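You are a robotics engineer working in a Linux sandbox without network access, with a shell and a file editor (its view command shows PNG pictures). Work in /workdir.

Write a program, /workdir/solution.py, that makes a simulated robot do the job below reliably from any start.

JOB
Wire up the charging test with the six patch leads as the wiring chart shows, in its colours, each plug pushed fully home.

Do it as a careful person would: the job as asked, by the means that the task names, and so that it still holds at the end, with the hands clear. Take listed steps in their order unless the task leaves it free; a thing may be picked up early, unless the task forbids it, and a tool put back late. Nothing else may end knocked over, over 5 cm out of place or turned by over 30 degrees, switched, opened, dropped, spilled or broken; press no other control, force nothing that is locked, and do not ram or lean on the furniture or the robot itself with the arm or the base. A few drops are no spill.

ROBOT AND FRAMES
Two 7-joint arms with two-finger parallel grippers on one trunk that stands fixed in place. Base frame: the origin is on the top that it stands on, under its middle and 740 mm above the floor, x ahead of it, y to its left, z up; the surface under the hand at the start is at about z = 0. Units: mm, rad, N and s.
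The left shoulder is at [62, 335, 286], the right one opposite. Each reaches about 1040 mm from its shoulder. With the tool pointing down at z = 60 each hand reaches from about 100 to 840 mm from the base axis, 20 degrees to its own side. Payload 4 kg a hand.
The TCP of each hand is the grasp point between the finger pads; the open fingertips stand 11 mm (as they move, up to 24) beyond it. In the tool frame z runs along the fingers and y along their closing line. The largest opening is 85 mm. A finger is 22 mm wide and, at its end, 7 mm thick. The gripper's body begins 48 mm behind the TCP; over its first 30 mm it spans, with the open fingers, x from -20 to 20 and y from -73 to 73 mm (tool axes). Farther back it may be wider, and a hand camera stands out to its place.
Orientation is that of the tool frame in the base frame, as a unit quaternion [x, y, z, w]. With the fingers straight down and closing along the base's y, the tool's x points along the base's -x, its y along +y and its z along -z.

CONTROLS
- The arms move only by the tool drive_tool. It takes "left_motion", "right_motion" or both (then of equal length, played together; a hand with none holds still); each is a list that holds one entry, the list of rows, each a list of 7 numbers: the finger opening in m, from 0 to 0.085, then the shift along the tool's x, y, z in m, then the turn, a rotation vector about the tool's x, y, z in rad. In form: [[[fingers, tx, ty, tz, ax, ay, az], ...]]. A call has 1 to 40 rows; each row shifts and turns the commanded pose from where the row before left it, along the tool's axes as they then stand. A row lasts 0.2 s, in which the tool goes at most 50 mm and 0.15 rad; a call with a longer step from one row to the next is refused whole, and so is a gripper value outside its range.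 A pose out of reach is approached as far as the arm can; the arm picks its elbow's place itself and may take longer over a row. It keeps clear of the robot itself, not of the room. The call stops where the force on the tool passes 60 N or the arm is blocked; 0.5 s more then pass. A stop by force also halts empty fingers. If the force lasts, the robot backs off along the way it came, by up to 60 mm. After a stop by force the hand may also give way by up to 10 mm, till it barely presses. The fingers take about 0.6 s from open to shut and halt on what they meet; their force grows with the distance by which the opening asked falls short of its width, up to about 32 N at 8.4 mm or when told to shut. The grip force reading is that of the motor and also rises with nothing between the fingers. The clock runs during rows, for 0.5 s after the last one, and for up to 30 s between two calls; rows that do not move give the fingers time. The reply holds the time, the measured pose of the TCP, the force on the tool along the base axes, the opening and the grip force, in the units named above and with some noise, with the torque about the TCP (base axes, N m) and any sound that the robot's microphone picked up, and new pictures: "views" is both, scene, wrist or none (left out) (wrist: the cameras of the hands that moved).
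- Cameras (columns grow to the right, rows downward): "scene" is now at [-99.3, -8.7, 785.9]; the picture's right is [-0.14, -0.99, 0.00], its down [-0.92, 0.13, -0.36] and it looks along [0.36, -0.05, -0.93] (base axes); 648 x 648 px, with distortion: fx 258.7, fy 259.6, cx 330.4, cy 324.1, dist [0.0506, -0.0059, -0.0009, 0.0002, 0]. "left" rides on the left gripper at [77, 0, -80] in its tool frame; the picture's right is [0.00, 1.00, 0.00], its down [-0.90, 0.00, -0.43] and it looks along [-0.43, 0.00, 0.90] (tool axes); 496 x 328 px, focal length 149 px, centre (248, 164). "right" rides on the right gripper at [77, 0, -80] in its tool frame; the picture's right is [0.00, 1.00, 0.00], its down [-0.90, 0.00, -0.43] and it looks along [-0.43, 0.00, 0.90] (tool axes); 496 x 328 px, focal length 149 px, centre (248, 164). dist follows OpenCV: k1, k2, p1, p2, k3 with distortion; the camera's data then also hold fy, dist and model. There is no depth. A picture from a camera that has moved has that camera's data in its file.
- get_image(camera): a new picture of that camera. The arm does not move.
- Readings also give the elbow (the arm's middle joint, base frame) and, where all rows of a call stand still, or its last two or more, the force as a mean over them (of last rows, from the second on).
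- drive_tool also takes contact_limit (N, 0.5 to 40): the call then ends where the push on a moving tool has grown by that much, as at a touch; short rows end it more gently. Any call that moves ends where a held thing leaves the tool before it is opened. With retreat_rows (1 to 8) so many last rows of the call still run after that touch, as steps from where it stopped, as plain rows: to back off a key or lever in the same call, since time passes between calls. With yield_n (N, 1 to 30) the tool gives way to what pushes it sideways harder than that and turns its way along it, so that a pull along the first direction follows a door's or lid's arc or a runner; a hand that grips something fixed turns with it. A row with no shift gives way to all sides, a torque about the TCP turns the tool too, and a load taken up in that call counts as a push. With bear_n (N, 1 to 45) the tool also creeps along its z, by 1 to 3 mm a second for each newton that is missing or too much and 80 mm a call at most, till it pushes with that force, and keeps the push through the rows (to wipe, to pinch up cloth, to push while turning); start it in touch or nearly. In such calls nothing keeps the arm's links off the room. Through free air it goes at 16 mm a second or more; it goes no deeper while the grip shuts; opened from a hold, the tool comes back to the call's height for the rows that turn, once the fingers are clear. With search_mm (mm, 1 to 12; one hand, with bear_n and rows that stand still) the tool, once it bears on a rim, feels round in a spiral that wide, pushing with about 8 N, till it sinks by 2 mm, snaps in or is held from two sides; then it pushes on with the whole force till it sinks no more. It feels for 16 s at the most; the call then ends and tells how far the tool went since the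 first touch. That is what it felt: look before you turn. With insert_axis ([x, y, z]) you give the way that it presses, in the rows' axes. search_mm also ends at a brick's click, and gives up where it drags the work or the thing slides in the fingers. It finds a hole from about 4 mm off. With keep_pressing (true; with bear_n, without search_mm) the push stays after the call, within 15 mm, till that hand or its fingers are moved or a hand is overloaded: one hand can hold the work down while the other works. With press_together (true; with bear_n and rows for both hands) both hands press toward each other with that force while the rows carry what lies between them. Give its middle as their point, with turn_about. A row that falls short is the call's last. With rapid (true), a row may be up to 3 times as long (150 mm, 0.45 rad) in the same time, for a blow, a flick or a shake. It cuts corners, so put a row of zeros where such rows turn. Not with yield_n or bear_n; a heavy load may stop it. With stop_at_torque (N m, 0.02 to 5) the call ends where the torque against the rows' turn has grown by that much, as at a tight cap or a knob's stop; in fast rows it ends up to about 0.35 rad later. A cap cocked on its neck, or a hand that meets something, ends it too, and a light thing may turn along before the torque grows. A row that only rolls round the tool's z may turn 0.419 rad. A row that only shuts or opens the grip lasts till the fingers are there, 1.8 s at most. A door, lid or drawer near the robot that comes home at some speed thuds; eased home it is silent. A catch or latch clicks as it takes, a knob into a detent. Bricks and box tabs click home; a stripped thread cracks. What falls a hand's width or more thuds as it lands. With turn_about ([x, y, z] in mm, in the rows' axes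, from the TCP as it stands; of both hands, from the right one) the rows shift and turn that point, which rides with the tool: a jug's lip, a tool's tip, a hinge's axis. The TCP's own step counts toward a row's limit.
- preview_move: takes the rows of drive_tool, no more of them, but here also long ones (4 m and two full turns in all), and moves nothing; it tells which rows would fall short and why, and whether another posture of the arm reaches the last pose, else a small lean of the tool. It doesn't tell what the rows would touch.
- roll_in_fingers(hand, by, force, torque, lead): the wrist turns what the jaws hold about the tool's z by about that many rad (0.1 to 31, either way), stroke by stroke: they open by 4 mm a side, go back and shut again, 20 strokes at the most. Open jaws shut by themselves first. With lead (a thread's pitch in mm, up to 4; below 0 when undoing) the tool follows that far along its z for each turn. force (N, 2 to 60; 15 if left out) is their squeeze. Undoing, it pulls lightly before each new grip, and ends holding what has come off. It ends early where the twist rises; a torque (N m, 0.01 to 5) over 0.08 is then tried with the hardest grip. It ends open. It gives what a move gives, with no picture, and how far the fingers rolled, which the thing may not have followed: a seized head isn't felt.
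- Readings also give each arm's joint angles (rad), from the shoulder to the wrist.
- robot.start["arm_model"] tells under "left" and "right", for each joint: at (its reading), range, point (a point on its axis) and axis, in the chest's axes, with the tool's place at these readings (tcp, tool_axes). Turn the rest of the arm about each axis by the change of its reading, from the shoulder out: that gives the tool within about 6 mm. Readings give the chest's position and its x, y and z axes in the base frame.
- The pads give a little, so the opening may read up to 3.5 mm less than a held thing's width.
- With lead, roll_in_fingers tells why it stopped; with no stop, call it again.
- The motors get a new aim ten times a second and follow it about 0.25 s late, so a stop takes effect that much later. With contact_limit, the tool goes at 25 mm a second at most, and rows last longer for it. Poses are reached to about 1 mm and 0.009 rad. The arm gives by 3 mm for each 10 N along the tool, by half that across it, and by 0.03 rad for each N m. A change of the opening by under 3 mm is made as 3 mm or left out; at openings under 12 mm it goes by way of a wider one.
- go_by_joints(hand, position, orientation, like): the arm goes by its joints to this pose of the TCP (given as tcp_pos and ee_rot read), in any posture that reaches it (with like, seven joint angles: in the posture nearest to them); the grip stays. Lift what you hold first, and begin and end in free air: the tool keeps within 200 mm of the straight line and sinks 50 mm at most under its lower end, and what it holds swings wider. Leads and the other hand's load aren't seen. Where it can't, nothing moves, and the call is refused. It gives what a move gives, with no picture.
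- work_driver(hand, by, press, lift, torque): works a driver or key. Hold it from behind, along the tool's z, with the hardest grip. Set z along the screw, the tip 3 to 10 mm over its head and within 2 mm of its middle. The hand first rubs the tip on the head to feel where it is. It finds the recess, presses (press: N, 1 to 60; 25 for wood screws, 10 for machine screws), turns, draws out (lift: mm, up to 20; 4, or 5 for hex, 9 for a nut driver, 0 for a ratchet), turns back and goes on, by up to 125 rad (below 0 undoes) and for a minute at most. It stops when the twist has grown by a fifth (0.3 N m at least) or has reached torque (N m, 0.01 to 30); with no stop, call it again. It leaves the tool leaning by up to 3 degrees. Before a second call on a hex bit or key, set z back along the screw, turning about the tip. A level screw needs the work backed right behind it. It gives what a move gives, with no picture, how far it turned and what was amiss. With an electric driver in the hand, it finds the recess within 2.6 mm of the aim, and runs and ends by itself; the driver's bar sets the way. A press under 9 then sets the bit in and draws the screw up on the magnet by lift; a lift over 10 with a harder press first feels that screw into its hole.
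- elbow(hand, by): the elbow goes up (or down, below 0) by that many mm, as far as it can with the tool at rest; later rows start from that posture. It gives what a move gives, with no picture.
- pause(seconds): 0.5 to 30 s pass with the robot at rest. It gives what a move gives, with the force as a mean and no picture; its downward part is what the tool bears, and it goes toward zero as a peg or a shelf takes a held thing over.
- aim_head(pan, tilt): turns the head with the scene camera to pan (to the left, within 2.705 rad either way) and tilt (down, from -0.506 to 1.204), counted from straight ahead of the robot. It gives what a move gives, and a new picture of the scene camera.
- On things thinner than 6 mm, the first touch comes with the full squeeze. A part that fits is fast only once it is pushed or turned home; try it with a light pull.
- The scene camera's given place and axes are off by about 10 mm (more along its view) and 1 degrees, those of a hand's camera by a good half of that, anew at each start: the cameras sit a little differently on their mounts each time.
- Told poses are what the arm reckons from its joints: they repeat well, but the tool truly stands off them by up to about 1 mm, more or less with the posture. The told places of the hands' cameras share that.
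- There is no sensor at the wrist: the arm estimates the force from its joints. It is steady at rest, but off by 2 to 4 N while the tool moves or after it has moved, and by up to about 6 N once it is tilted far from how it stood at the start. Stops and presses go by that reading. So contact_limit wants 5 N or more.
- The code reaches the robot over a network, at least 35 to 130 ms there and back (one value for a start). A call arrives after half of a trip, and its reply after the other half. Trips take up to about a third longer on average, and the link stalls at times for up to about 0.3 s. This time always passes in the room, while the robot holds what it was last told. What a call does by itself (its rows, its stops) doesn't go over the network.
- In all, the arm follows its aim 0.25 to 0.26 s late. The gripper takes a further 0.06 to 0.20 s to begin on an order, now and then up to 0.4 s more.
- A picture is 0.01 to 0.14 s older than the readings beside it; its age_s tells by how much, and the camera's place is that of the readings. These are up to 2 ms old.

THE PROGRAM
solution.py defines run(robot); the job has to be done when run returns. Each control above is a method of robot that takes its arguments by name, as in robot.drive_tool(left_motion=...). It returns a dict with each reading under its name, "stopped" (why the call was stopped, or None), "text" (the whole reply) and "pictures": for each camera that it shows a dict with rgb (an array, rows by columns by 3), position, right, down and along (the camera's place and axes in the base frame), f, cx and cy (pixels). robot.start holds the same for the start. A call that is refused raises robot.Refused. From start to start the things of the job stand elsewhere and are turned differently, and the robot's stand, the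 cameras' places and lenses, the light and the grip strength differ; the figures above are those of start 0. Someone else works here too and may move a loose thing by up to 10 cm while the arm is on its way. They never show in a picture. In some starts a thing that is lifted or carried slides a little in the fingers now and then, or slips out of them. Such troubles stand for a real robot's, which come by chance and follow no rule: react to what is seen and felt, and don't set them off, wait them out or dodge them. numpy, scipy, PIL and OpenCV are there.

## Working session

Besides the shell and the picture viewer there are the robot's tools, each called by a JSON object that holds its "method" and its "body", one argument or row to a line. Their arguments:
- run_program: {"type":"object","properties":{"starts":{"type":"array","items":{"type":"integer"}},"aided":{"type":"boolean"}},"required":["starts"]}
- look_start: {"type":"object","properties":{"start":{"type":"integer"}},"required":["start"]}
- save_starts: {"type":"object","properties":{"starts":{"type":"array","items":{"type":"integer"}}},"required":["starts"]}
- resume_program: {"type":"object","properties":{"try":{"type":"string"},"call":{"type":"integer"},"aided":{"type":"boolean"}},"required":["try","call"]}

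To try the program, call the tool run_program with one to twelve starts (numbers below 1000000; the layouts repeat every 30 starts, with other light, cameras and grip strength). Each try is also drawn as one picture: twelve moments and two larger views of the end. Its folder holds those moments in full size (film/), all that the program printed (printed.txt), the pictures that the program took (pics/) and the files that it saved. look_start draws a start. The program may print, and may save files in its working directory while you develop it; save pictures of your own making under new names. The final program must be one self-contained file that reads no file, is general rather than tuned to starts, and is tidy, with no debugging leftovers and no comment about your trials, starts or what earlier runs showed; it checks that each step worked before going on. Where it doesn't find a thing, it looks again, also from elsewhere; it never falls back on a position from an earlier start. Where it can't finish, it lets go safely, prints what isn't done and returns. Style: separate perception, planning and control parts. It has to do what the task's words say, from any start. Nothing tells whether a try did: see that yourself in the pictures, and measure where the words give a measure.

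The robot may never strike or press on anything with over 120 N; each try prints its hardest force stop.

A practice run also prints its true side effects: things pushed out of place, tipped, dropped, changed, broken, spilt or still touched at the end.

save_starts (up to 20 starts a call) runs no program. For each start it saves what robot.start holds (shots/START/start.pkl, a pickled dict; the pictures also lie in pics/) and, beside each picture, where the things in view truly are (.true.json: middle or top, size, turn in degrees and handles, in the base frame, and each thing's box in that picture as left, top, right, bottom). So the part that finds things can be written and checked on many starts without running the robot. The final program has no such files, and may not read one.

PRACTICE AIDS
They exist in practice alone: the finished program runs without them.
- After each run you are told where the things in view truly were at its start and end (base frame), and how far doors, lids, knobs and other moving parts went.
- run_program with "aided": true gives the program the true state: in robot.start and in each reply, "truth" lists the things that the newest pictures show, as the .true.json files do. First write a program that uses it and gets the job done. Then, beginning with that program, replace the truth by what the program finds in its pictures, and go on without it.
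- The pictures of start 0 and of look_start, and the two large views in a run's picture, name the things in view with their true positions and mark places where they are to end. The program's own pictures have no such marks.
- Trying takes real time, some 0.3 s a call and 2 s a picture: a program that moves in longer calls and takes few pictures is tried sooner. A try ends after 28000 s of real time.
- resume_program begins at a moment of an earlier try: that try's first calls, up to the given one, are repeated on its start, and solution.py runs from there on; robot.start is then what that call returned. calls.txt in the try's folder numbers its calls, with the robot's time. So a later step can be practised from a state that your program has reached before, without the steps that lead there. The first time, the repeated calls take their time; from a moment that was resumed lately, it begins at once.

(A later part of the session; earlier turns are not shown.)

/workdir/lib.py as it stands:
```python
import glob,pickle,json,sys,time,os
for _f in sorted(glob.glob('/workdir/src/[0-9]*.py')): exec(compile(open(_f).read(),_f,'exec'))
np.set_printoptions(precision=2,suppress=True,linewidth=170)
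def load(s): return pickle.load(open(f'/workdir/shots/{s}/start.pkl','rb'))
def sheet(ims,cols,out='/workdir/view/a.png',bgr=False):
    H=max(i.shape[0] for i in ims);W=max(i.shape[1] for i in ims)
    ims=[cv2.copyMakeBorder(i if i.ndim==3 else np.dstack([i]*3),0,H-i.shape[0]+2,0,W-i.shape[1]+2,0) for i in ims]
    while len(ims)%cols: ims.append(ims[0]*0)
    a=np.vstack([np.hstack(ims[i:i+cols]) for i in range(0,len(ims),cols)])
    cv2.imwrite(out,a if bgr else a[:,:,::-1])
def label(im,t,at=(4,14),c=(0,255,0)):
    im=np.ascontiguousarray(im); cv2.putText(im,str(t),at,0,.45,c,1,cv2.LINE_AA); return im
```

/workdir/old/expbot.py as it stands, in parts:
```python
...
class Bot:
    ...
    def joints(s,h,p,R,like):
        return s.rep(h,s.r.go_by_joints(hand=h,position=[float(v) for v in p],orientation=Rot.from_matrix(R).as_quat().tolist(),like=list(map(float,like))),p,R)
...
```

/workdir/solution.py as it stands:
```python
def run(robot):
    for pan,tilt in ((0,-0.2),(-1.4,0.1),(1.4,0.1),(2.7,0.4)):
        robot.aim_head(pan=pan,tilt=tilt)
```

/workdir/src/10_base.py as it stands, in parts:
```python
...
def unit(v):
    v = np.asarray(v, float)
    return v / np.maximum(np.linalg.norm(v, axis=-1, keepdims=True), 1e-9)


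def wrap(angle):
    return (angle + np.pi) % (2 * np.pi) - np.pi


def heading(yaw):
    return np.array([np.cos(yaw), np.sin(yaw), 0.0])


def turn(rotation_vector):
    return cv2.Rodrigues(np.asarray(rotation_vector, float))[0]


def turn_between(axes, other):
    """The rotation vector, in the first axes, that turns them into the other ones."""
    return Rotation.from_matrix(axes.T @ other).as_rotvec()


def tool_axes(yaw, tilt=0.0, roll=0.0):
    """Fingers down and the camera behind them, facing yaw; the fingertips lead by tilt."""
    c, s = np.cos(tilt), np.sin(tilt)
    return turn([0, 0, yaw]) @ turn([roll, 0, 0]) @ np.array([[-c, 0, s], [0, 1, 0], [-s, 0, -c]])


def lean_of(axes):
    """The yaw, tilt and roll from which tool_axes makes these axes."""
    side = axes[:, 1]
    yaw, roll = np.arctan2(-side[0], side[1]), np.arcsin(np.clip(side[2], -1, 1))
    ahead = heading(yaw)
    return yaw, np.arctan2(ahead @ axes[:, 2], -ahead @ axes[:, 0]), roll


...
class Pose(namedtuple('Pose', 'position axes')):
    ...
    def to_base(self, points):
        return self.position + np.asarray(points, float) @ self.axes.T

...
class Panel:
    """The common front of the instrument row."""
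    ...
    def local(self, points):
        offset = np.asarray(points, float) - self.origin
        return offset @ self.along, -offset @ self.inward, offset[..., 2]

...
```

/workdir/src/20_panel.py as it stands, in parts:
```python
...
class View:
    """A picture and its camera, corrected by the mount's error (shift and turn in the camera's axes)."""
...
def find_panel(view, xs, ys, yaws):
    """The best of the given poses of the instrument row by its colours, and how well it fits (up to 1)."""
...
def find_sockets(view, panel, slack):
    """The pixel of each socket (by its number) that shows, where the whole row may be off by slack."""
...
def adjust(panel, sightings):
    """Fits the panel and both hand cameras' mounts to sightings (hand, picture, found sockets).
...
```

View /workdir/view/a.png

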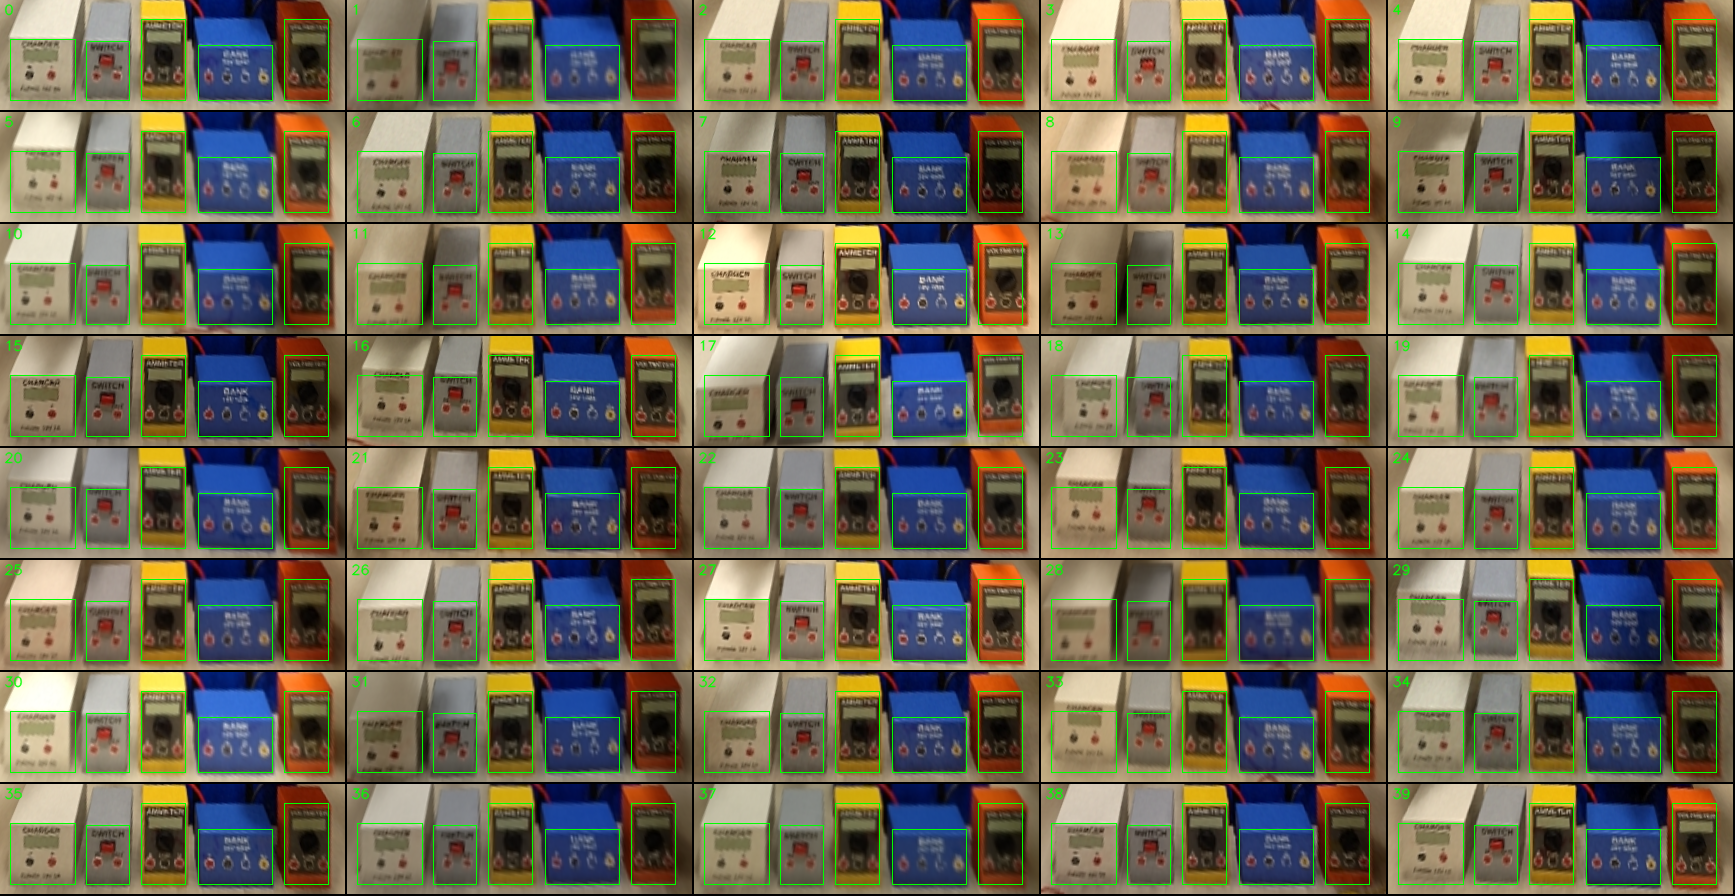

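```bash
cd /workdir; cat > src/50_reach.py <<'EOF'

# ======================================================================================================
# Planning: what the arms can reach
# ======================================================================================================

SIDE = {'left': 1.0, 'right': -1.0}
SHOULDER = np.array([60.0, 330.0, 285.7])  # of the left arm; the right arm is its mirror image
UPPER_ARM, FOREARM, WRIST_TO_TCP = 420.8, 314.4, 309.5
ARM_RADIUS, MAST_RADIUS = 48.0, 25.0
CAMERA_IN_TOOL = np.array([77.0, 0.0, -80.0])
CRUISE_HEIGHT = 215.0
TOOL_OUTLINE = np.array([(x, side * y, z) for near, far, y, z in (
    (-11, 11, 22, 24), (-20, 20, 45, -22), (-20, 20, 68, -56), (-40, 40, 60, -85), (60, 95, 18, -62),
    (60, 95, 18, -98), (-46, 46, 46, -120), (-46, 85, 46, -170), (-46, 85, 46, -210), (-46, 46, 46, -260))
    for x in (near, far) for side in (-1, 0, 1)], float)

Posture = namedtuple('Posture', 'joints elbow wrist')


def shoulder_of(hand):
    return SHOULDER * [1, SIDE[hand], 1]


def posture(hand, pose, swivel=0.0):
    """The elbow-up posture at this pose with the elbow swung outward by swivel; None out of reach."""
    mirror = np.array([1, SIDE[hand], 1])
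    axes = pose.axes * np.outer(mirror, mirror)
    wrist = pose.position * mirror - WRIST_TO_TCP * axes[:, 2]
    span = np.linalg.norm(wrist - SHOULDER)
    if not UPPER_ARM - FOREARM < span < UPPER_ARM + FOREARM:
        return None
    line = (wrist - SHOULDER) / span
    raised = unit(UP - line[2] * line)
    along = (UPPER_ARM ** 2 - FOREARM ** 2 + span ** 2) / (2 * span)
    upper = (along * line + np.sqrt(UPPER_ARM ** 2 - along ** 2) * (turn(-swivel * line) @ raised)) / UPPER_ARM
    elbow = SHOULDER + UPPER_ARM * upper
    q1, q2 = -np.arctan2(upper[1], upper[0]), np.arccos(upper[2])
    frame = turn([0, 0, -q1]) @ turn([0, q2, 0])
    fore = frame.T @ unit(wrist - elbow)
    q3, q4 = np.arctan2(fore[1], fore[0]), np.arccos(fore[2])
    rest = (frame @ turn([0, 0, q3]) @ turn([0, q4, 0])).T @ axes * [-1, -1, 1]
    q5, q6, q7 = np.arctan2(rest[1, 2], rest[0, 2]), np.arccos(rest[2, 2]), np.arctan2(rest[2, 1], -rest[2, 0])
    return Posture(np.array([q1, q2, q3, q4, q5, q6, q7]), elbow * mirror, wrist * mirror)


def joint_margin(found):
    """How far a posture is from the joints' limits, full stretch and a straight wrist."""
    if found is None:
        return -1.0
    q1, _, _, q4, q5, q6, q7 = found.joints
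    return min(2.9 - abs(q1), 2.48 - q4, (q4 - 0.42) / 2, 2.2 - abs(q5), 1.98 - q6, q6 - 0.2, (2.95 - abs(q7)) / 2)


def instrument_gap(panel, points):
    """How far each point is from the block that holds the instruments with their dials and rocker."""
    u, out, z = panel.local(points)
    knobs = np.hypot(np.maximum(out - 13, 0), np.maximum(np.abs(z - 94) - 22, 0))
    beside = np.maximum(np.abs(u - 278) - 320, 0)
    block = np.hypot(np.maximum(out, 0), np.maximum(z - 162, 0))
    return np.hypot(np.minimum(block, np.where(u > 120, knobs, np.inf)), beside)


def fixture_gap(hand, panel, points, columns=HANDS):
    """How far each point is from the instruments, the wall, the camera's mast and the arms' columns."""
    gaps = [instrument_gap(panel, points), WALL_U - panel.local(points)[0],
            np.hypot(points[:, 0], points[:, 1]) - MAST_RADIUS]
    for column in columns:
        offset = points - shoulder_of(column)
        offset[:, 2] = np.maximum(offset[:, 2], 0)
        gaps.append(np.linalg.norm(offset, axis=1) - ARM_RADIUS - 8)
    return np.min(gaps, 0)


def ease(hand, pose, panel):
    """Above 0 where the hand can take this pose without touching anything; 1 is ample."""
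    upright, swung = posture(hand, pose), posture(hand, pose, 0.6)
    if upright is None:
        return -1.0
    shares = np.linspace(0, 1, 6)[:, None]
    links = np.vstack([part for found in (upright, swung) for part in (
        found.elbow + shares * (found.wrist - found.elbow), found.elbow + 0.6 * shares * (shoulder_of(hand) - found.elbow))])
    other = [name for name in HANDS if name != hand]
    return min(max(joint_margin(upright), joint_margin(swung)) / 0.25,
               (fixture_gap(hand, panel, links, other).min() - ARM_RADIUS - 10) / 30,
               (fixture_gap(hand, panel, pose.to_base(TOOL_OUTLINE)).min() - 5) / 15, 1.0)


def wrist_turn(hand, pose):
    """The direction in which the arm points, and the tool's yaw from it within the wrist's range."""
    offset = pose.position - WRIST_TO_TCP * pose.axes[:, 2] - shoulder_of(hand)
    azimuth = np.arctan2(offset[1], offset[0])
    return azimuth, SIDE[hand] * (SIDE[hand] * (lean_of(pose.axes)[0] - azimuth) % (2 * np.pi))


def sweep(hand, start, goal):
    """Poses along a straight line, with the yaw going the way round that the wrist can follow."""
    (azimuth, twist), (goal_azimuth, goal_twist) = wrist_turn(hand, start), wrist_turn(hand, goal)
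    lean = np.array(lean_of(start.axes))
    change = np.array(lean_of(goal.axes)) - lean
    change[0] = wrap(goal_azimuth - azimuth) + goal_twist - twist
    shift = goal.position - start.position
    count = int(max(np.linalg.norm(shift) / 40, np.linalg.norm(change) / 0.13)) + 1
    return [Pose(start.position + share * shift, tool_axes(*(lean + share * change)))
            for share in np.arange(1, count + 1) / count]


def at_height(pose, height):
    return Pose(np.array([*pose.position[:2], height]), pose.axes)


def upright(pose):
    return Pose(pose.position, tool_axes(lean_of(pose.axes)[0]))


def routes(hand, start, goal, panel, lowest=0.0):
    """Free ways from start to goal that cross at the height lowest or above, the plainest first."""
    level = max(lowest, start.position[2], goal.position[2])
    for height in sorted({level, max(level, CRUISE_HEIGHT), max(level, CRUISE_HEIGHT + 60)}):
        over_start, over_goal = at_height(start, height), at_height(goal, height)
        middle = Pose(np.array([300.0, 0, height]), tool_axes(SIDE[hand] * rad(60)))
        for by_way_of in ([], [upright(over_start), upright(over_goal)], [middle]):
            corners = [start, over_start, *by_way_of, over_goal, goal]
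            way = [pose for a, b in zip(corners, corners[1:]) for pose in sweep(hand, a, b)
                   if not (np.allclose(a.position, b.position) and np.allclose(a.axes, b.axes))]
            least = min(ease(hand, start, panel), ease(hand, goal, panel), 0.05) - 0.05
            if all(ease(hand, pose, panel) >= least for pose in way):
                yield way or [goal]


def look_poses(hand, panel, target, height, near_yaw):
    """Poses that put the hand's camera over the target at about this height, the handiest first."""
    rated = []
    for yaw, tilt, extra in itertools.product(rad(np.arange(0, 360, 30)), rad([0, -12, 12]), (0, 50)):
        axes = tool_axes(yaw, tilt)
        camera = target + (height + extra) * (UP - np.tan(tilt + rad(5)) * heading(yaw))
        pose = Pose(camera - axes @ CAMERA_IN_TOOL, axes)
        comfort = ease(hand, pose, panel)
        if comfort > 0.2:
            rated.append((comfort - abs(tilt) - extra / 100 - 0.3 * abs(wrap(yaw - near_yaw)), pose))
    return [pose for _, pose in sorted(rated, key=lambda entry: -entry[0])]

EOF
cat > src/70_hand.py <<'EOF'

# ======================================================================================================
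# Control: one hand
# ======================================================================================================

OPEN, SHUT = 26.0, 0.0
PARKED = Pose(np.array([470.0, 330.0, 760.0]), tool_axes(rad(90), 0, rad(-45)))  # of the left hand


class Trouble(Exception):
    """A step didn't work."""


class Hand:
    """Moves one hand and keeps its latest readings and its commanded pose (aim)."""

    def __init__(self, robot, name):
        self.robot, self.name = robot, name
        self.opening, self.mount, self.parked = OPEN, np.zeros(6), False
        self.note(robot.start)
        self.aim, self.settled = self.pose, 0

    def note(self, reply):
        self.reply = reply
        self.pose = Pose(np.array(reply[f'{self.name}_tcp_pos'], float),
                         Rotation.from_quat(reply[f'{self.name}_ee_rot']).as_matrix())
        self.force = np.array(reply[f'{self.name}_ft_force'], float)
        self.width = reply[f'{self.name}_gripper_width']

    def rows(self, poses):
        return [[self.opening / 1000, *((b.position - a.position) @ a.axes / 1000).tolist(),
                 *turn_between(a.axes, b.axes).tolist()] for a, b in zip([self.aim] + poses, poses)]

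    def steps(self, way, step):
        """The way cut into one pose for each row."""
        poses = []
        for a, b in zip([self.aim] + way, way):
            shift, spin = b.position - a.position, turn_between(a.axes, b.axes)
            count = int(max(np.linalg.norm(shift) / (step + 0.5), np.linalg.norm(spin) / 0.145)) + 1
            poses += [Pose(a.position + share * shift, a.axes @ turn(share * spin))
                      for share in np.arange(1, count + 1) / count]
        return poses

    def drive(self, way, step=40.0, rest=0, picture=False, **options):
        """Drives along the way, step mm a row, and rests for some rows; False if the robot stopped it."""
        poses = self.steps(way, step)
        poses += [poses[-1] if poses else self.aim] * rest
        while poses:
            now, poses = poses[:40], poses[40:]
            self.note(self.robot.drive_tool(**{f'{self.name}_motion': [self.rows(now)]}, **options,
                                            views='wrist' if picture and not poses else 'none'))
            if self.reply['stopped']:
                self.aim, self.settled = self.pose, 0
                return False
            self.aim = now[-1]
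        return True

    def move(self, way, step=40.0, picture=False):
        """Drives through free air and makes sure that the hand arrives."""
        for _ in range(3):
            finished = self.drive(way, step, rest=int(picture), picture=picture)
            shift, spin = self.pose.position - self.aim.position, turn_between(self.aim.axes, self.pose.axes)
            arrived = np.linalg.norm(shift) < 2.5 and np.linalg.norm(spin) < 0.025
            self.settled = self.settled + 1 if arrived else 1
            share = max(1 / self.settled, 0.2)
            self.aim = Pose(self.aim.position + share * shift, self.aim.axes @ turn(share * spin))
            if finished and arrived:
                return
            if not finished or np.linalg.norm(shift) > 15:
                break
            way = way[-1:]
        raise Trouble(f'the {self.name} hand did not get to {way[-1].position.round()}: {self.reply["stopped"]}')

    def can_drive(self, way):
        """Whether the robot itself expects to follow the way."""
        way = way[::-1][::len(way) // 40 + 1][::-1]
        try:
            return 'fall short' not in self.robot.preview_move(**{f'{self.name}_motion': [self.rows(way)]})['text']
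        except self.robot.Refused:
            return False

    def swing(self, pose):
        """Goes to a pose in free air by the joints, into the elbow-up posture; False if it can't."""
        try:
            self.note(self.robot.go_by_joints(hand=self.name, position=pose.position.tolist(),
                                              orientation=Rotation.from_matrix(pose.axes).as_quat().tolist(),
                                              like=posture(self.name, pose, 0.2).joints.tolist()))
        except self.robot.Refused:
            return False
        self.aim, self.settled = self.pose, 0
        return np.linalg.norm(self.pose.position - pose.position) < 10

    def grip(self, opening, picture=False):
        self.opening = opening
        self.drive([], rest=4 if opening == SHUT else 2, picture=picture)

    def picture(self):
        """The picture at the present pose."""
        if self.name not in self.reply.get('pictures', {}):
            self.reply = dict(self.reply, pictures=self.robot.get_image(camera=self.name)['pictures'])
        return self.reply['pictures'][self.name]

    def view(self):
        return View(self.picture(), self.mount)

EOF
cat > src/80_bench.py <<'EOF'

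# ======================================================================================================
# Control: getting about and looking
# ======================================================================================================

# Poses for calibrating the left hand's camera (y, out, z, then yaw, tilt and roll in degrees).
CALIBRATION_POSES = ((-50, 75, 100, 0, 30, 0), (-30, 65, 95, 35, 30, 0), (-120, 65, 95, -25, 30, 0),
                     (-150, 60, 130, 0, 10, 0), (-150, 75, 100, 0, 35, -20), (-60, 65, 140, 0, 45, 15))


class Bench:
    """Both hands, of which one works while the other is parked, and the instrument row."""

    def __init__(self, robot):
        self.robot = robot
        self.hands = {name: Hand(robot, name) for name in HANDS}
        self.panel, self.sightings = None, []

    def park(self, hand):
        if hand.parked:
            return
        if hand.pose.position[2] < CRUISE_HEIGHT + 40:
            hand.drive([at_height(hand.aim, CRUISE_HEIGHT + 45)])
        mirror = np.array([1, SIDE[hand.name], 1])
        if not hand.swing(Pose(PARKED.position * mirror, PARKED.axes * np.outer(mirror, mirror))):
            raise Trouble(f'the {hand.name} arm could not be parked')
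        hand.parked = True

    def take(self, name):
        """The named hand, ready to work, with the other one out of the way."""
        for other in self.hands.values():
            if other.name != name:
                self.park(other)
        hand = self.hands[name]
        if hand.parked:
            self.unfold(hand)
        return hand

    def unfold(self, hand):
        if not hand.swing(Pose(np.array([300.0, 0, CRUISE_HEIGHT + 60]), tool_axes(SIDE[hand.name] * rad(20)))):
            raise Trouble(f'the {hand.name} arm could not be brought to the bench')
        hand.parked = False

    def travel(self, hand, goal, lowest=0.0, step=40.0, picture=False):
        for way in routes(hand.name, hand.aim, goal, self.panel, lowest):
            if hand.can_drive(way):
                return hand.move(way, step, picture)
        raise Trouble(f'the {hand.name} hand has no way to {goal.position.round()}')

    def find_instruments(self):
        """Finds the instrument row roughly with the scene camera."""
        picture = self.robot.start['pictures']['scene']
        for pan in (0.0, -0.4, 0.4, None):
            self.panel, fit = find_panel(View(picture), np.arange(280, 560, 5), np.arange(40, 460, 5),
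                                         rad(np.arange(-16, 17, 2)))
            if fit > 0.65:
                return
            if pan is not None:
                for hand in self.hands.values():
                    self.park(hand)
                picture = self.robot.aim_head(pan=pan, tilt=1.1)['pictures']['scene']
        raise Trouble('the instruments were not found')

    def sight_sockets(self, hand, slack):
        """Adds the sockets in the hand's picture to the sightings and fits the panel and mounts anew."""
        found = find_sockets(hand.view(), self.panel, slack)
        if len(found) < 3:
            return False
        sightings = self.sightings + [(hand.name, hand.picture(), found)]
        panel, mounts, misfit = adjust(self.panel, sightings)
        if misfit > 0.4:
            return False
        self.panel, self.sightings = panel, sightings
        for name, mount in mounts.items():
            self.hands[name].mount = mount
        return True

    def calibrate(self, name):
        """Measures the sockets and the hand camera's mount from several sides."""
        hand, side = self.take(name), SIDE[name]
        hand.grip(OPEN)

        def pose_at(y, out, z, yaw, tilt, roll):
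            u = self.panel.local([self.panel.origin[0], side * y, 0])[0]
            return Pose(self.panel.at(u, out, z), tool_axes(self.panel.yaw + side * rad(yaw), rad(tilt), side * rad(roll)))

        if not self.sightings:
            self.travel(hand, pose_at(-50, 100, CRUISE_HEIGHT, 0, 30, 0), picture=True)
            x, y, yaw = self.panel.values
            span = np.arange(-60, 61, 3)
            panel, fit = find_panel(hand.view(), x + span, y + span, yaw + rad(np.arange(-5, 6)))
            print('hand fit', fit, panel.values, self.panel.values)
            if fit > 0.5:
                self.panel = panel
        good = 0
        for further, values in itertools.product((0, 25), CALIBRATION_POSES):
            if good < len(CALIBRATION_POSES):
                try:
                    self.travel(hand, pose_at(values[0], values[1] + further, *values[2:]), picture=True)
                    good += self.sight_sockets(hand, 20 if good < 2 else 8)
                    print(name, values, good, list(self.sightings[-1][2]), self.panel.values, hand.mount*[1,1,1,1e3,1e3,1e3])
                except Trouble as trouble:
                    print(trouble)
        if good < 3:
            raise Trouble(f'the {name} camera did not find the sockets')

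    def look(self, hand, target, height):
        """A view from above the target, or None if this hand can't get there."""
        for pose in look_poses(hand.name, self.panel, target, height, lean_of(hand.aim.axes)[0])[:4]:
            try:
                self.travel(hand, pose, picture=True)
                return hand.view()
            except Trouble as trouble:
                print(trouble)
        return None

EOF
cat > t.py <<'EOF'
from lib import *
from old.base import Arm
st=load(0)
for h in HANDS:
    A=Arm(st['arm_model'][h],st['chest position'],st['chest axes'])
    m=np.array([1,SIDE[h],1])
    for pose in (Pose(PARKED.position*m,PARKED.axes*np.outer(m,m)),Pose(np.array([300.,0,275]),tool_axes(SIDE[h]*rad(20))),Pose(np.array([370.,-100*SIDE[h],70]),tool_axes(0,.38,.1))):
        for sw in (0,.6):
            f=posture(h,pose,sw);p,R,_,_=A.fk(f.joints)
            print(h,f.joints,f.elbow,p-pose.position,np.linalg.norm(turn_between(R,pose.axes)).round(3),pose.axes[:,2],np.array(lean_of(pose.axes)))
t=time.time();P=Panel(417,215,0)
for i in range(100): e=ease('left',pose,P)
print((time.time()-t)*10,'ms')
EOF
python3 t.py
```

```text
left [-0.    0.09  0.    0.42 -0.    1.84  1.57] [ 96.92 330.   704.88] [-0.19 -1.19 -0.02] 0.0 [ 0.71 -0.   -0.71] [ 1.57  0.   -0.79]
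left [-0.71  0.16 -1.3   0.42  0.54  1.88  1.43] [109.69 372.82 701.36] [-14.88  -1.85   1.88] 0.0 [ 0.71 -0.   -0.71] [ 1.57  0.   -0.79]
left [0.94 0.27 0.   1.65 0.   1.22 1.85] [126.06 239.17 691.23] [-1.16 -0.56  0.04] 0.0 [ 0.  0. -1.] [0.35 0.   0.  ]
left [ 0.13  0.5  -1.24  1.65  0.49  1.35  1.35] [261.   304.02 654.48] [-9.96  9.06  5.88] 0.0 [ 0.  0. -1.] [0.35 0.   0.  ]
left [ 1.17  0.76 -0.    1.66  0.59  0.75  1.55] [173.41  63.5  590.97] [-1.31 -0.21 -0.03] 0.0 [ 0.37  0.09 -0.92] [-0.    0.38  0.1 ]
left [ 0.71  0.9  -0.79  1.66  1.16  1.14  1.16] [311.95 115.52 545.68] [-2.85  6.06  7.17] 0.0 [ 0.37  0.09 -0.92] [-0.    0.38  0.1 ]
right [-0.    0.09  0.    0.42 -0.    1.84  1.57] [  96.92 -330.    704.88] [-0.    1.4  -0.01] 0.0 [ 0.71  0.   -0.71] [-1.57  0.    0.79]
right [-0.71  0.16 -1.3   0.42  0.54  1.88  1.43] [ 109.69 -372.82  701.36] [-14.62   1.98   1.88] 0.0 [ 0.71  0.   -0.71] [-1.57  0.    0.79]
right [0.94 0.27 0.   1.65 0.   1.22 1.85] [ 126.06 -239.17  691.23] [-1.09  0.95 -0.02] 0.0 [ 0.  0. -1.] [-0.35  0.    0.  ]
right [ 0.13  0.5  -1.24  1.65  0.49  1.35  1.35] [ 261.   -304.02  654.48] [-9.8  -8.69  5.77] 0.0 [ 0.  0. -1.] [-0.35  0.    0.  ]
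right [ 1.12  0.68 -0.    1.85  0.72  0.46  1.38] [175.83 -91.87 612.74] [-1.21  0.58 -0.12] 0.0 [ 0.37  0.09 -0.92] [-0.    0.38  0.1 ]
right [ 0.59  0.85 -0.84  1.85  1.34  0.93  0.94] [ 322.29 -154.6   564.1 ] [-3.65 -6.14  6.97] 0.0 [ 0.37  0.09 -0.92] [-0.    0.38  0.1 ]
0.19436359405517578 ms
```

```bash
cd /workdir; sed -i 's/np.array(\[470.0, 330.0, 760.0\])/np.array([480.0, 330.0, 715.0])/' src/70_hand.py; mkdir -p dev; cat > dev/log.py <<'EOF'

import pickle,time
np.set_printoptions(precision=2,suppress=True,linewidth=200)
class Logged:
    def __init__(s,r):
        s._r=r; s.start=r.start; s.Refused=r.Refused; s.log=[]; s.n=0; s.t=0
    def __getattr__(s,k):
        f=getattr(s._r,k)
        def g(**a):
            s.n+=1
            try: r=f(**a)
            except s.Refused as e:
                print('   REFUSED',k,e); raise
            s.t=r.get('time_s',s.t)
            if k=='preview_move':
                if 'fall short' in r['text']: print('   PREVIEW',r['text'][:300])
            else: s.log.append((s.n,k,{x:y for x,y in a.items() if 'motion' not in x},[x[:-7] for x in a if 'motion' in x],r))
            if r.get('stopped') and 'as much as was asked' not in r['stopped']: print('   STOP',s.n,r['stopped'])
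            return r
        return g
EOF
cat > dev/survey.py <<'EOF'
def run(robot):
    robot=Logged(robot); b=Bench(robot); views=[]
    try:
        b.find_instruments(); print(b.panel.values)
        for name in ('right','left'):
            b.calibrate(name); print('t',robot.t)
        for name,ys in (('left',(-300,0)),('right',(0,300))):
            hand=b.take(name)
            for y in ys:
                for x in (b.panel.origin[0]-110,150):
                    if y==0 and (x==150)==(name=='left'): continue
                    v=b.look(hand,np.array([x,y+b.panel.origin[1]-240,0]),230)
                    print(name,x,y,v is not None,np.degrees(lean_of(hand.pose.axes)),hand.pose.position,hand.reply[name+'_joint angles'],robot.t)
                    if v is not None: views.append((name,hand.picture(),hand.pose.position,hand.pose.axes,hand.reply.get('truth')))
    finally:
        pickle.dump(dict(log=[(n,k,a,h,{x:y for x,y in r.items() if x!='pictures'}) for n,k,a,h,r in robot.log],views=views,panel=b.panel.values,mounts={n:h.mount for n,h in b.hands.items()},sightings=b.sightings),open('log.pkl','wb'))
EOF
cat src/[0-9]*.py dev/log.py dev/survey.py > solution.py
```

```text
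(no output)
```

{"method": "run_program", "body": {
  "starts": [1,3,17],
  "aided": true
}}

```text
start 1: the program ran to its end; ended at 96 s after 47 calls; force stops 0; side effects: none; picture: runs/014_start1/film.png
truly, at the start (base frame, mm): red patch lead middle [203.0, 293.0, 3.0]; red banana plug middle [201.0, 202.0, 6.0], turned 30.0 degrees; red banana plug middle [244.0, 211.0, 6.0], turned 178.0 degrees; red patch lead middle [394.0, 255.0, 3.0]; red banana plug middle [336.0, 190.0, 6.0], turned -24.0 degrees; red banana plug middle [372.0, 165.0, 6.0], turned 140.0 degrees; red patch lead middle [336.0, -92.0, 3.0]; red banana plug middle [315.0, -3.0, 6.0], turned 155.0 degrees; red banana plug middle [359.0, -4.0, 6.0], turned 151.0 degrees; black patch lead middle [267.0, -68.0, 2.0]; black banana plug middle [276.0, 76.0, 6.0], turned 26.0 degrees; black banana plug middle [318.0, 91.0, 6.0], turned 24.0 degrees; yellow patch lead middle [305.0, -440.0, 3.0]; yellow banana plug middle [324.0, -351.0, 6.0], turned 131.0 degrees; yellow banana plug middle [363.0, -370.0, 6.0], turned 9.0 degrees; blue patch lead middle [210.0, -370.0, 3.0]
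truly, at the end (base frame, mm): red patch lead middle [203.0, 293.0, 3.0]; red banana plug middle [201.0, 202.0, 6.0], turned 30.0 degrees; red banana plug middle [244.0, 211.0, 6.0], turned 178.0 degrees; red patch lead middle [394.0, 255.0, 3.0]; red banana plug middle [336.0, 190.0, 6.0], turned -24.0 degrees; red banana plug middle [372.0, 165.0, 6.0], turned 140.0 degrees; red patch lead middle [336.0, -92.0, 3.0]; red banana plug middle [315.0, -3.0, 6.0], turned 155.0 degrees; red banana plug middle [359.0, -4.0, 6.0], turned 151.0 degrees; black patch lead middle [267.0, -68.0, 2.0]; black banana plug middle [276.0, 76.0, 6.0], turned 26.0 degrees; black banana plug middle [318.0, 91.0, 6.0], turned 24.0 degrees; yellow banana plug middle [324.0, -351.0, 6.0], turned 131.0 degrees; blue patch lead middle [210.0, -370.0, 3.0]; blue banana plug middle [220.0, -279.0, 6.0], turned 20.0 degrees; blue banana plug middle [261.0, -294.0, 6.0], turned 129.0 degrees
[420. 240.   0.]
hand fit 0.8496492641357083 [423.   213.     0.02] [420. 240.   0.]
right (-50, 75, 100, 0, 30, 0) 1 [0, 1, 3, 4, 5, 6, 7, 8] [425.15 209.06  -0.01] [ 0.    0.46 -0.62 -0.47  1.54  2.28]
right (-30, 65, 95, 35, 30, 0) 2 [8, 2, 3, 4, 1] [419.09 214.4   -0.01] [ 5.23 -1.6  -5.57  5.41  2.56  1.82]
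right (-120, 65, 95, -25, 30, 0) 3 [0, 2, 3, 4, 5] [418.15 214.55  -0.  ] [ 4.49 -1.61 -5.58  5.05  6.85 -0.98]
right (-150, 60, 130, 0, 10, 0) 4 [5, 0, 2, 3] [417.4  215.15   0.  ] [ 4.35 -1.68 -5.7   4.9  10.52 -3.44]
right (-150, 75, 100, 0, 35, -20) 5 [0, 1, 2, 3, 4, 5, 6] [417.57 214.92  -0.  ] [ 4.29 -1.69 -5.71  4.95  9.53 -2.6 ]
right (-60, 65, 140, 0, 45, 15) 6 [0, 1, 4, 5, 6, 2, 3, 7, 8, 9, 10, 11, 12] [417.54 215.02   0.  ] [ 4.28 -1.69 -5.74  5.02 10.23 -3.04]
t 26.9
left (-50, 75, 100, 0, 30, 0) 1 [0, 1, 2, 3, 5, 7, 8, 9, 10, 11, 12] [417.58 215.02  -0.  ] [-4.04 -7.56  2.66  3.71  5.77 -3.12]
left (-30, 65, 95, 35, 30, 0) 2 [0, 1, 5, 6, 7, 8] [417.59 215.08  -0.  ] [-3.96 -7.27  2.58  5.36  5.88 -3.19]
left (-120, 65, 95, -25, 30, 0) 3 [3, 4, 5, 6, 7, 9, 10, 11, 12, 13] [417.71 215.26   0.  ] [-4.01 -7.13  2.82  4.83  6.12 -3.58]
left (-150, 60, 130, 0, 10, 0) 4 [5, 6, 7, 10, 11, 12, 13, 2, 3, 4, 9] [417.62 215.26   0.  ] [-3.98 -7.13  2.73  4.78  6.21 -3.58]
left (-150, 75, 100, 0, 35, -20) 5 [9, 11, 12, 13, 2, 3, 4, 5, 6, 8, 10] [417.59 215.3    0.  ] [-4.02 -7.18  2.71  4.73  6.47 -3.63]
left (-60, 65, 140, 0, 45, 15) 6 [0, 1, 2, 3, 4, 5, 6, 7, 8, 9, 10, 11] [417.63 215.27   0.  ] [-4.05 -7.15  2.69  4.98  6.44 -3.53]
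t 63.6
left 307.6325082047289 -300 True [90.16 -0.16  0.  ] [ 307.9 -267.1  150.3] [1.162, 0.942, -0.031, 0.864, 0.024, 1.333, 0.382] 68.5
left 150 -300 True [ 60.12 -11.95  -0.25] [ 193.2 -249.7  135.7] [1.138, 0.742, -0.229, 1.379, 0.01, 0.883, 0.789] 70.6
left 307.6325082047289 0 True [59.9  -0.1   0.06] [335.8  24.9 150.9] [0.702, 0.442, -0.176, 1.855, 0.096, 0.853, 1.171] 73.3
right 150 0 True [-29.91   0.06  -0.22] [198.1 -53.1 150.3] [0.628, 0.3, -0.581, 2.155, 0.237, 0.752, 1.257] 91.3
right 307.6325082047289 300 True [-29.91   0.06  -0.22] [357.8 246.7 149.7] [0.942, 0.997, -0.436, 0.826, 0.368, 1.382, 1.356] 94.2
right 150 300 True [-29.98 -12.26   0.05] [225.7 231.4 136. ] [0.894, 0.855, -0.56, 1.262, 0.234, 1.068, 1.237] 96.1

start 3: the program ran to its end; ended at 110 s after 50 calls; force stops 0; side effects: none; picture: runs/014_start3/film.png
truly, at the start (base frame, mm): red patch lead middle [69.0, 224.0, 3.0]; red banana plug middle [101.0, 139.0, 6.0], turned 52.0 degrees; red banana plug middle [137.0, 164.0, 6.0], turned -160.0 degrees; red patch lead middle [246.0, 204.0, 3.0]; red banana plug middle [265.0, 115.0, 6.0], turned 43.0 degrees; red banana plug middle [304.0, 134.0, 6.0], turned -169.0 degrees; red patch lead middle [327.0, -201.0, 3.0]; red banana plug middle [260.0, -140.0, 6.0], turned 44.0 degrees; red banana plug middle [296.0, -114.0, 6.0], turned 63.0 degrees; black patch lead middle [78.0, -162.0, 2.0]; black banana plug middle [158.0, -14.0, 6.0], turned -29.0 degrees; black banana plug middle [194.0, -40.0, 6.0], turned -30.0 degrees; yellow patch lead middle [230.0, -406.0, 3.0]; yellow banana plug middle [244.0, -316.0, 6.0], turned 135.0 degrees; yellow banana plug middle [284.0, -333.0, 6.0], turned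 25.0 degrees; blue patch lead middle [204.0, -508.0, 3.0]
truly, at the end (base frame, mm): red patch lead middle [69.0, 224.0, 3.0]; red banana plug middle [101.0, 139.0, 6.0], turned 52.0 degrees; red banana plug middle [137.0, 164.0, 6.0], turned -160.0 degrees; red patch lead middle [246.0, 204.0, 3.0]; red banana plug middle [265.0, 115.0, 6.0], turned 43.0 degrees; red banana plug middle [304.0, 134.0, 6.0], turned -169.0 degrees; red patch lead middle [327.0, -201.0, 3.0]; red banana plug middle [260.0, -140.0, 6.0], turned 44.0 degrees; red banana plug middle [296.0, -114.0, 6.0], turned 63.0 degrees; black patch lead middle [78.0, -162.0, 2.0]; black banana plug middle [158.0, -14.0, 6.0], turned -29.0 degrees; black banana plug middle [194.0, -40.0, 6.0], turned -30.0 degrees; yellow patch lead middle [230.0, -406.0, 3.0]; yellow banana plug middle [244.0, -316.0, 6.0], turned 135.0 degrees; yellow banana plug middle [284.0, -333.0, 6.0], turned 25.0 degrees; blue banana plug middle [185.0, -419.0, 6.0], turned 35.0 degrees
[365. 165.   0.]
hand fit 0.5883998166226472 [338.   181.5    0.07] [365. 165.   0.]
right (-50, 75, 100, 0, 30, 0) 1 [3, 4, 5, 6, 7, 8, 9] [369.46 164.34  -0.01] [ 0.    4.62 -6.12 -4.15  3.2   4.89]
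right (-30, 65, 95, 35, 30, 0) 2 [6, 8, 3, 1, 0] [368.03 164.38  -0.  ] [-0.04  5.42 -7.16  1.97  3.33  5.26]
right (-120, 65, 95, -25, 30, 0) 2 [6, 8, 3, 1, 0] [368.03 164.38  -0.  ] [-0.04  5.42 -7.16  1.97  3.33  5.26]
right (-150, 60, 130, 0, 10, 0) 3 [4, 5, 2, 3] [366.73 165.2    0.  ] [-0.75  5.09 -7.55  1.72  9.33  1.4 ]
right (-150, 75, 100, 0, 35, -20) 4 [0, 2, 3, 4] [366.73 165.17   0.  ] [-0.79  5.13 -7.58  2.09  9.19  1.37]
right (-60, 65, 140, 0, 45, 15) 5 [0, 1, 2, 3, 4, 5, 6, 7, 8, 9, 10, 11] [367.07 164.99   0.  ] [-0.68  5.31 -7.41  2.09  8.44  2.05]
right (-50, 75, 100, 0, 30, 0) 6 [0, 1, 4, 5, 6, 7, 8, 9, 10] [367.06 165.03   0.  ] [-0.68  5.29 -7.44  2.16  8.51  2.04]
t 38.5
left (-50, 75, 100, 0, 30, 0) 1 [5, 6, 7, 8, 9, 10, 11] [367.13 165.01   0.  ] [  0.83  -0.12 -11.6   -0.33   5.5   -4.46]
left (-30, 65, 95, 35, 30, 0) 2 [2, 1, 4, 5, 6] [367.35 165.09   0.  ] [  1.07   0.17 -11.57   0.61   5.93  -4.54]
left (-120, 65, 95, -25, 30, 0) 3 [2, 3, 4, 5, 8, 9, 10, 11, 12, 13] [367.38 165.14   0.  ] [  1.11   0.2  -11.49   0.51   5.75  -4.53]
left (-150, 60, 130, 0, 10, 0) 4 [0, 3, 9, 10, 1, 2, 4, 8, 11, 12, 13] [367.46 165.08   0.  ] [  1.11   0.19 -11.52   0.48   4.9   -4.07]
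left (-150, 75, 100, 0, 35, -20) 5 [2, 3, 4, 5, 7, 8, 9, 10, 11, 12, 13] [367.53 164.98   0.  ] [  1.06   0.27 -11.52   0.5    4.7   -3.94]
left (-60, 65, 140, 0, 45, 15) 6 [0, 1, 2, 3, 4, 5, 6, 7, 8, 9, 10] [367.6  165.01   0.  ] [  1.11   0.33 -11.51   0.58   4.66  -3.9 ]
t 76.8
left 257.599179516825 -300 True [ 90.01 -11.78  -0.08] [ 257.6 -288.3  135.3] [1.187, 0.817, -0.084, 1.204, -0.005, 0.927, 0.337] 81.8
left 150 -300 True [ 59.84 -12.09  -0.06] [ 193.8 -300.2  135.2] [1.162, 0.853, -0.264, 1.161, 0.063, 0.993, 0.744] 83.9
left 257.599179516825 0 True [60.   -0.06 -0.1 ] [286.7 -25.7 149.5] [0.843, 0.466, -0.222, 1.826, 0.131, 0.864, 0.969] 86.8
right 150 0 True [ 0.   -0.34 -0.34] [206.9 -76.4 150.4] [0.513, 0.276, -0.632, 2.196, 0.236, 0.742, 1.84] 105.4
right 257.599179516825 300 True [-0.    0.11 -0.11] [314.4 226.4 151.3] [0.923, 0.906, -0.513, 1.047, 0.417, 1.283, 1.758] 108.5
right 150 300 True [-0.    0.11  0.  ] [206.7 224.7 150.4] [1.063, 0.815, -0.501, 1.236, 0.389, 1.185, 1.566] 110.3

start 17: the program ran to its end; ended at 95 s after 51 calls; force stops 0; side effects: none; picture: runs/014_start17/film.png
truly, at the start (base frame, mm): red patch lead middle [237.0, 413.0, 3.0]; red banana plug middle [204.0, 328.0, 6.0], turned 10.0 degrees; red banana plug middle [247.0, 323.0, 6.0], turned 158.0 degrees; red patch lead middle [324.0, 349.0, 3.0]; red banana plug middle [293.0, 264.0, 6.0], turned 11.0 degrees; red banana plug middle [336.0, 259.0, 6.0], turned 160.0 degrees; red patch lead middle [352.0, -38.0, 4.0]; red banana plug middle [308.0, 41.0, 6.0], turned -164.0 degrees; red banana plug middle [343.0, 51.0, 6.0], turned -163.0 degrees; black patch lead middle [284.0, 61.0, 2.0]; black banana plug middle [191.0, 200.0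, 6.0], turned 36.0 degrees; black banana plug middle [231.0, 221.0, 6.0], turned 36.0 degrees; yellow patch lead middle [380.0, -234.0, 3.0]; yellow banana plug middle [352.0, -147.0, 6.0], turned 161.0 degrees; yellow banana plug middle [396.0, -144.0, 6.0], turned 42.0 degrees; blue patch lead middle [197.0, -371.0, 3.0]
truly, at the end (base frame, mm): red patch lead middle [237.0, 413.0, 3.0]; red banana plug middle [204.0, 328.0, 6.0], turned 10.0 degrees; red banana plug middle [247.0, 323.0, 6.0], turned 158.0 degrees; red patch lead middle [324.0, 349.0, 3.0]; red banana plug middle [293.0, 264.0, 6.0], turned 11.0 degrees; red banana plug middle [336.0, 259.0, 6.0], turned 160.0 degrees; red patch lead middle [352.0, -38.0, 4.0]; red banana plug middle [308.0, 41.0, 6.0], turned -164.0 degrees; red banana plug middle [343.0, 51.0, 6.0], turned -163.0 degrees; black patch lead middle [284.0, 61.0, 2.0]; black banana plug middle [191.0, 200.0, 6.0], turned 36.0 degrees; black banana plug middle [231.0, 221.0, 6.0], turned 36.0 degrees; yellow patch lead middle [380.0, -234.0, 3.0]; yellow banana plug middle [352.0, -147.0, 6.0], turned 161.0 degrees; yellow banana plug middle [396.0, -144.0, 6.0], turned 42.0 degrees; blue patch lead middle [197.0, -371.0, 3.0]
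1935228066 [441.5  312.5   -0.03] [440.   297.5   -0.03]
right (-50, 75, 100, 0, 30, 0) 1 [0, 5, 7, 8, 9, 10, 11, 12] [445.08 312.31  -0.04] [ 0.   -0.85  1.15  0.72  1.92  2.86]
right (-30, 65, 95, 35, 30, 0) 2 [10, 8, 9, 5, 4] [449.39 323.78  -0.04] [11.32  0.82  4.99  8.05  3.36  1.83]
right (-120, 65, 95, -25, 30, 0) 2 [10, 8, 9, 5, 4] [449.39 323.78  -0.04] [11.32  0.82  4.99  8.05  3.36  1.83]
right (-150, 60, 130, 0, 10, 0) 2 [10, 8, 9, 5, 4] [449.39 323.78  -0.04] [11.32  0.82  4.99  8.05  3.36  1.83]
right (-150, 75, 100, 0, 35, -20) 3 [4, 5, 6] [441.56 314.9   -0.03] [-1.16  0.17  8.35  5.75 15.26 -5.05]
right (-60, 65, 140, 0, 45, 15) 4 [11, 9, 10, 8, 7, 6, 5] [435.3  313.21  -0.03] [-3.05 -0.67  7.4   9.02  3.24 -5.65]
right (-50, 75, 100, 0, 30, 0) 5 [5, 3, 7, 8, 9, 10, 11, 12, 13] [420.1  314.64  -0.01] [ -3.9   -5.78   5.15   1.72  -8.11 -11.56]
right (-30, 65, 95, 35, 30, 0) 6 [3, 4, 5, 7, 10, 11] [419.48 314.95  -0.  ] [ -3.55  -6.18   5.16  -0.05  -9.02 -11.44]
t 29.4
left (-50, 75, 100, 0, 30, 0) 1 [2, 3, 4, 5, 6, 7, 9, 10, 11, 12, 13] [419.63 314.9   -0.  ] [ 0.65 -1.08  2.3   1.    1.51 -6.96]
left (-30, 65, 95, 35, 30, 0) 2 [1, 2, 3, 6, 7, 8] [419.67 314.85  -0.  ] [ 0.58 -0.01  2.34  6.06  1.92 -7.26]
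left (-120, 65, 95, -25, 30, 0) 3 [7, 10, 12, 13, 8] [419.32 314.77  -0.  ] [ 0.28 -0.03  2.3   6.17  2.87 -7.9 ]
left (-150, 60, 130, 0, 10, 0) 4 [6, 10, 11, 12, 13, 3, 4, 5, 7, 8] [418.92 314.91  -0.  ] [ 0.13  0.01  2.36  6.31  4.11 -8.61]
left (-150, 75, 100, 0, 35, -20) 5 [12, 13, 4, 5, 6, 7, 8, 11] [418.92 314.93  -0.  ] [ 0.19  0.03  2.34  6.55  4.12 -8.48]
left (-60, 65, 140, 0, 45, 15) 6 [0, 1, 2, 3, 4, 5, 6, 7, 8, 9, 10, 11, 12, 13] [418.91 314.9   -0.  ] [ 0.2  -0.02  2.31  6.54  4.03 -8.46]
t 66.0
left 308.90771810224436 -300 True [-0.11  0.   -0.23] [ 365.8 -225.4  149.9] [0.883, 0.955, -0.476, 0.93, 0.394, 1.33, 1.873] 69.3
left 150 -300 True [-0.11  0.11 -0.23] [ 207.2 -224.6  150.1] [1.065, 0.812, -0.492, 1.241, 0.382, 1.176, 1.573] 71.2
left 308.90771810224436 0 True [-0.    0.    0.11] [365.6  75.  150.7] [0.305, 0.468, -0.534, 1.89, 0.309, 0.866, 2.147] 74.0
right 150 0 True [-29.8   -0.05  -0.25] [199.   46.  149.8] [0.822, 0.476, -0.541, 1.881, 0.311, 0.871, 1.105] 90.5
right 308.90771810224436 300 True [-89.82 -12.18  -0.14] [308.5 288.  136.9] [1.03, 0.871, -0.251, 1.114, 0.129, 0.977, 0.339] 93.3
right 150 300 True [-60.12 -11.85   0.31] [193.4 299.6 136.2] [1.114, 0.867, -0.377, 1.157, 0.176, 1.002, 0.668] 95.4
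```

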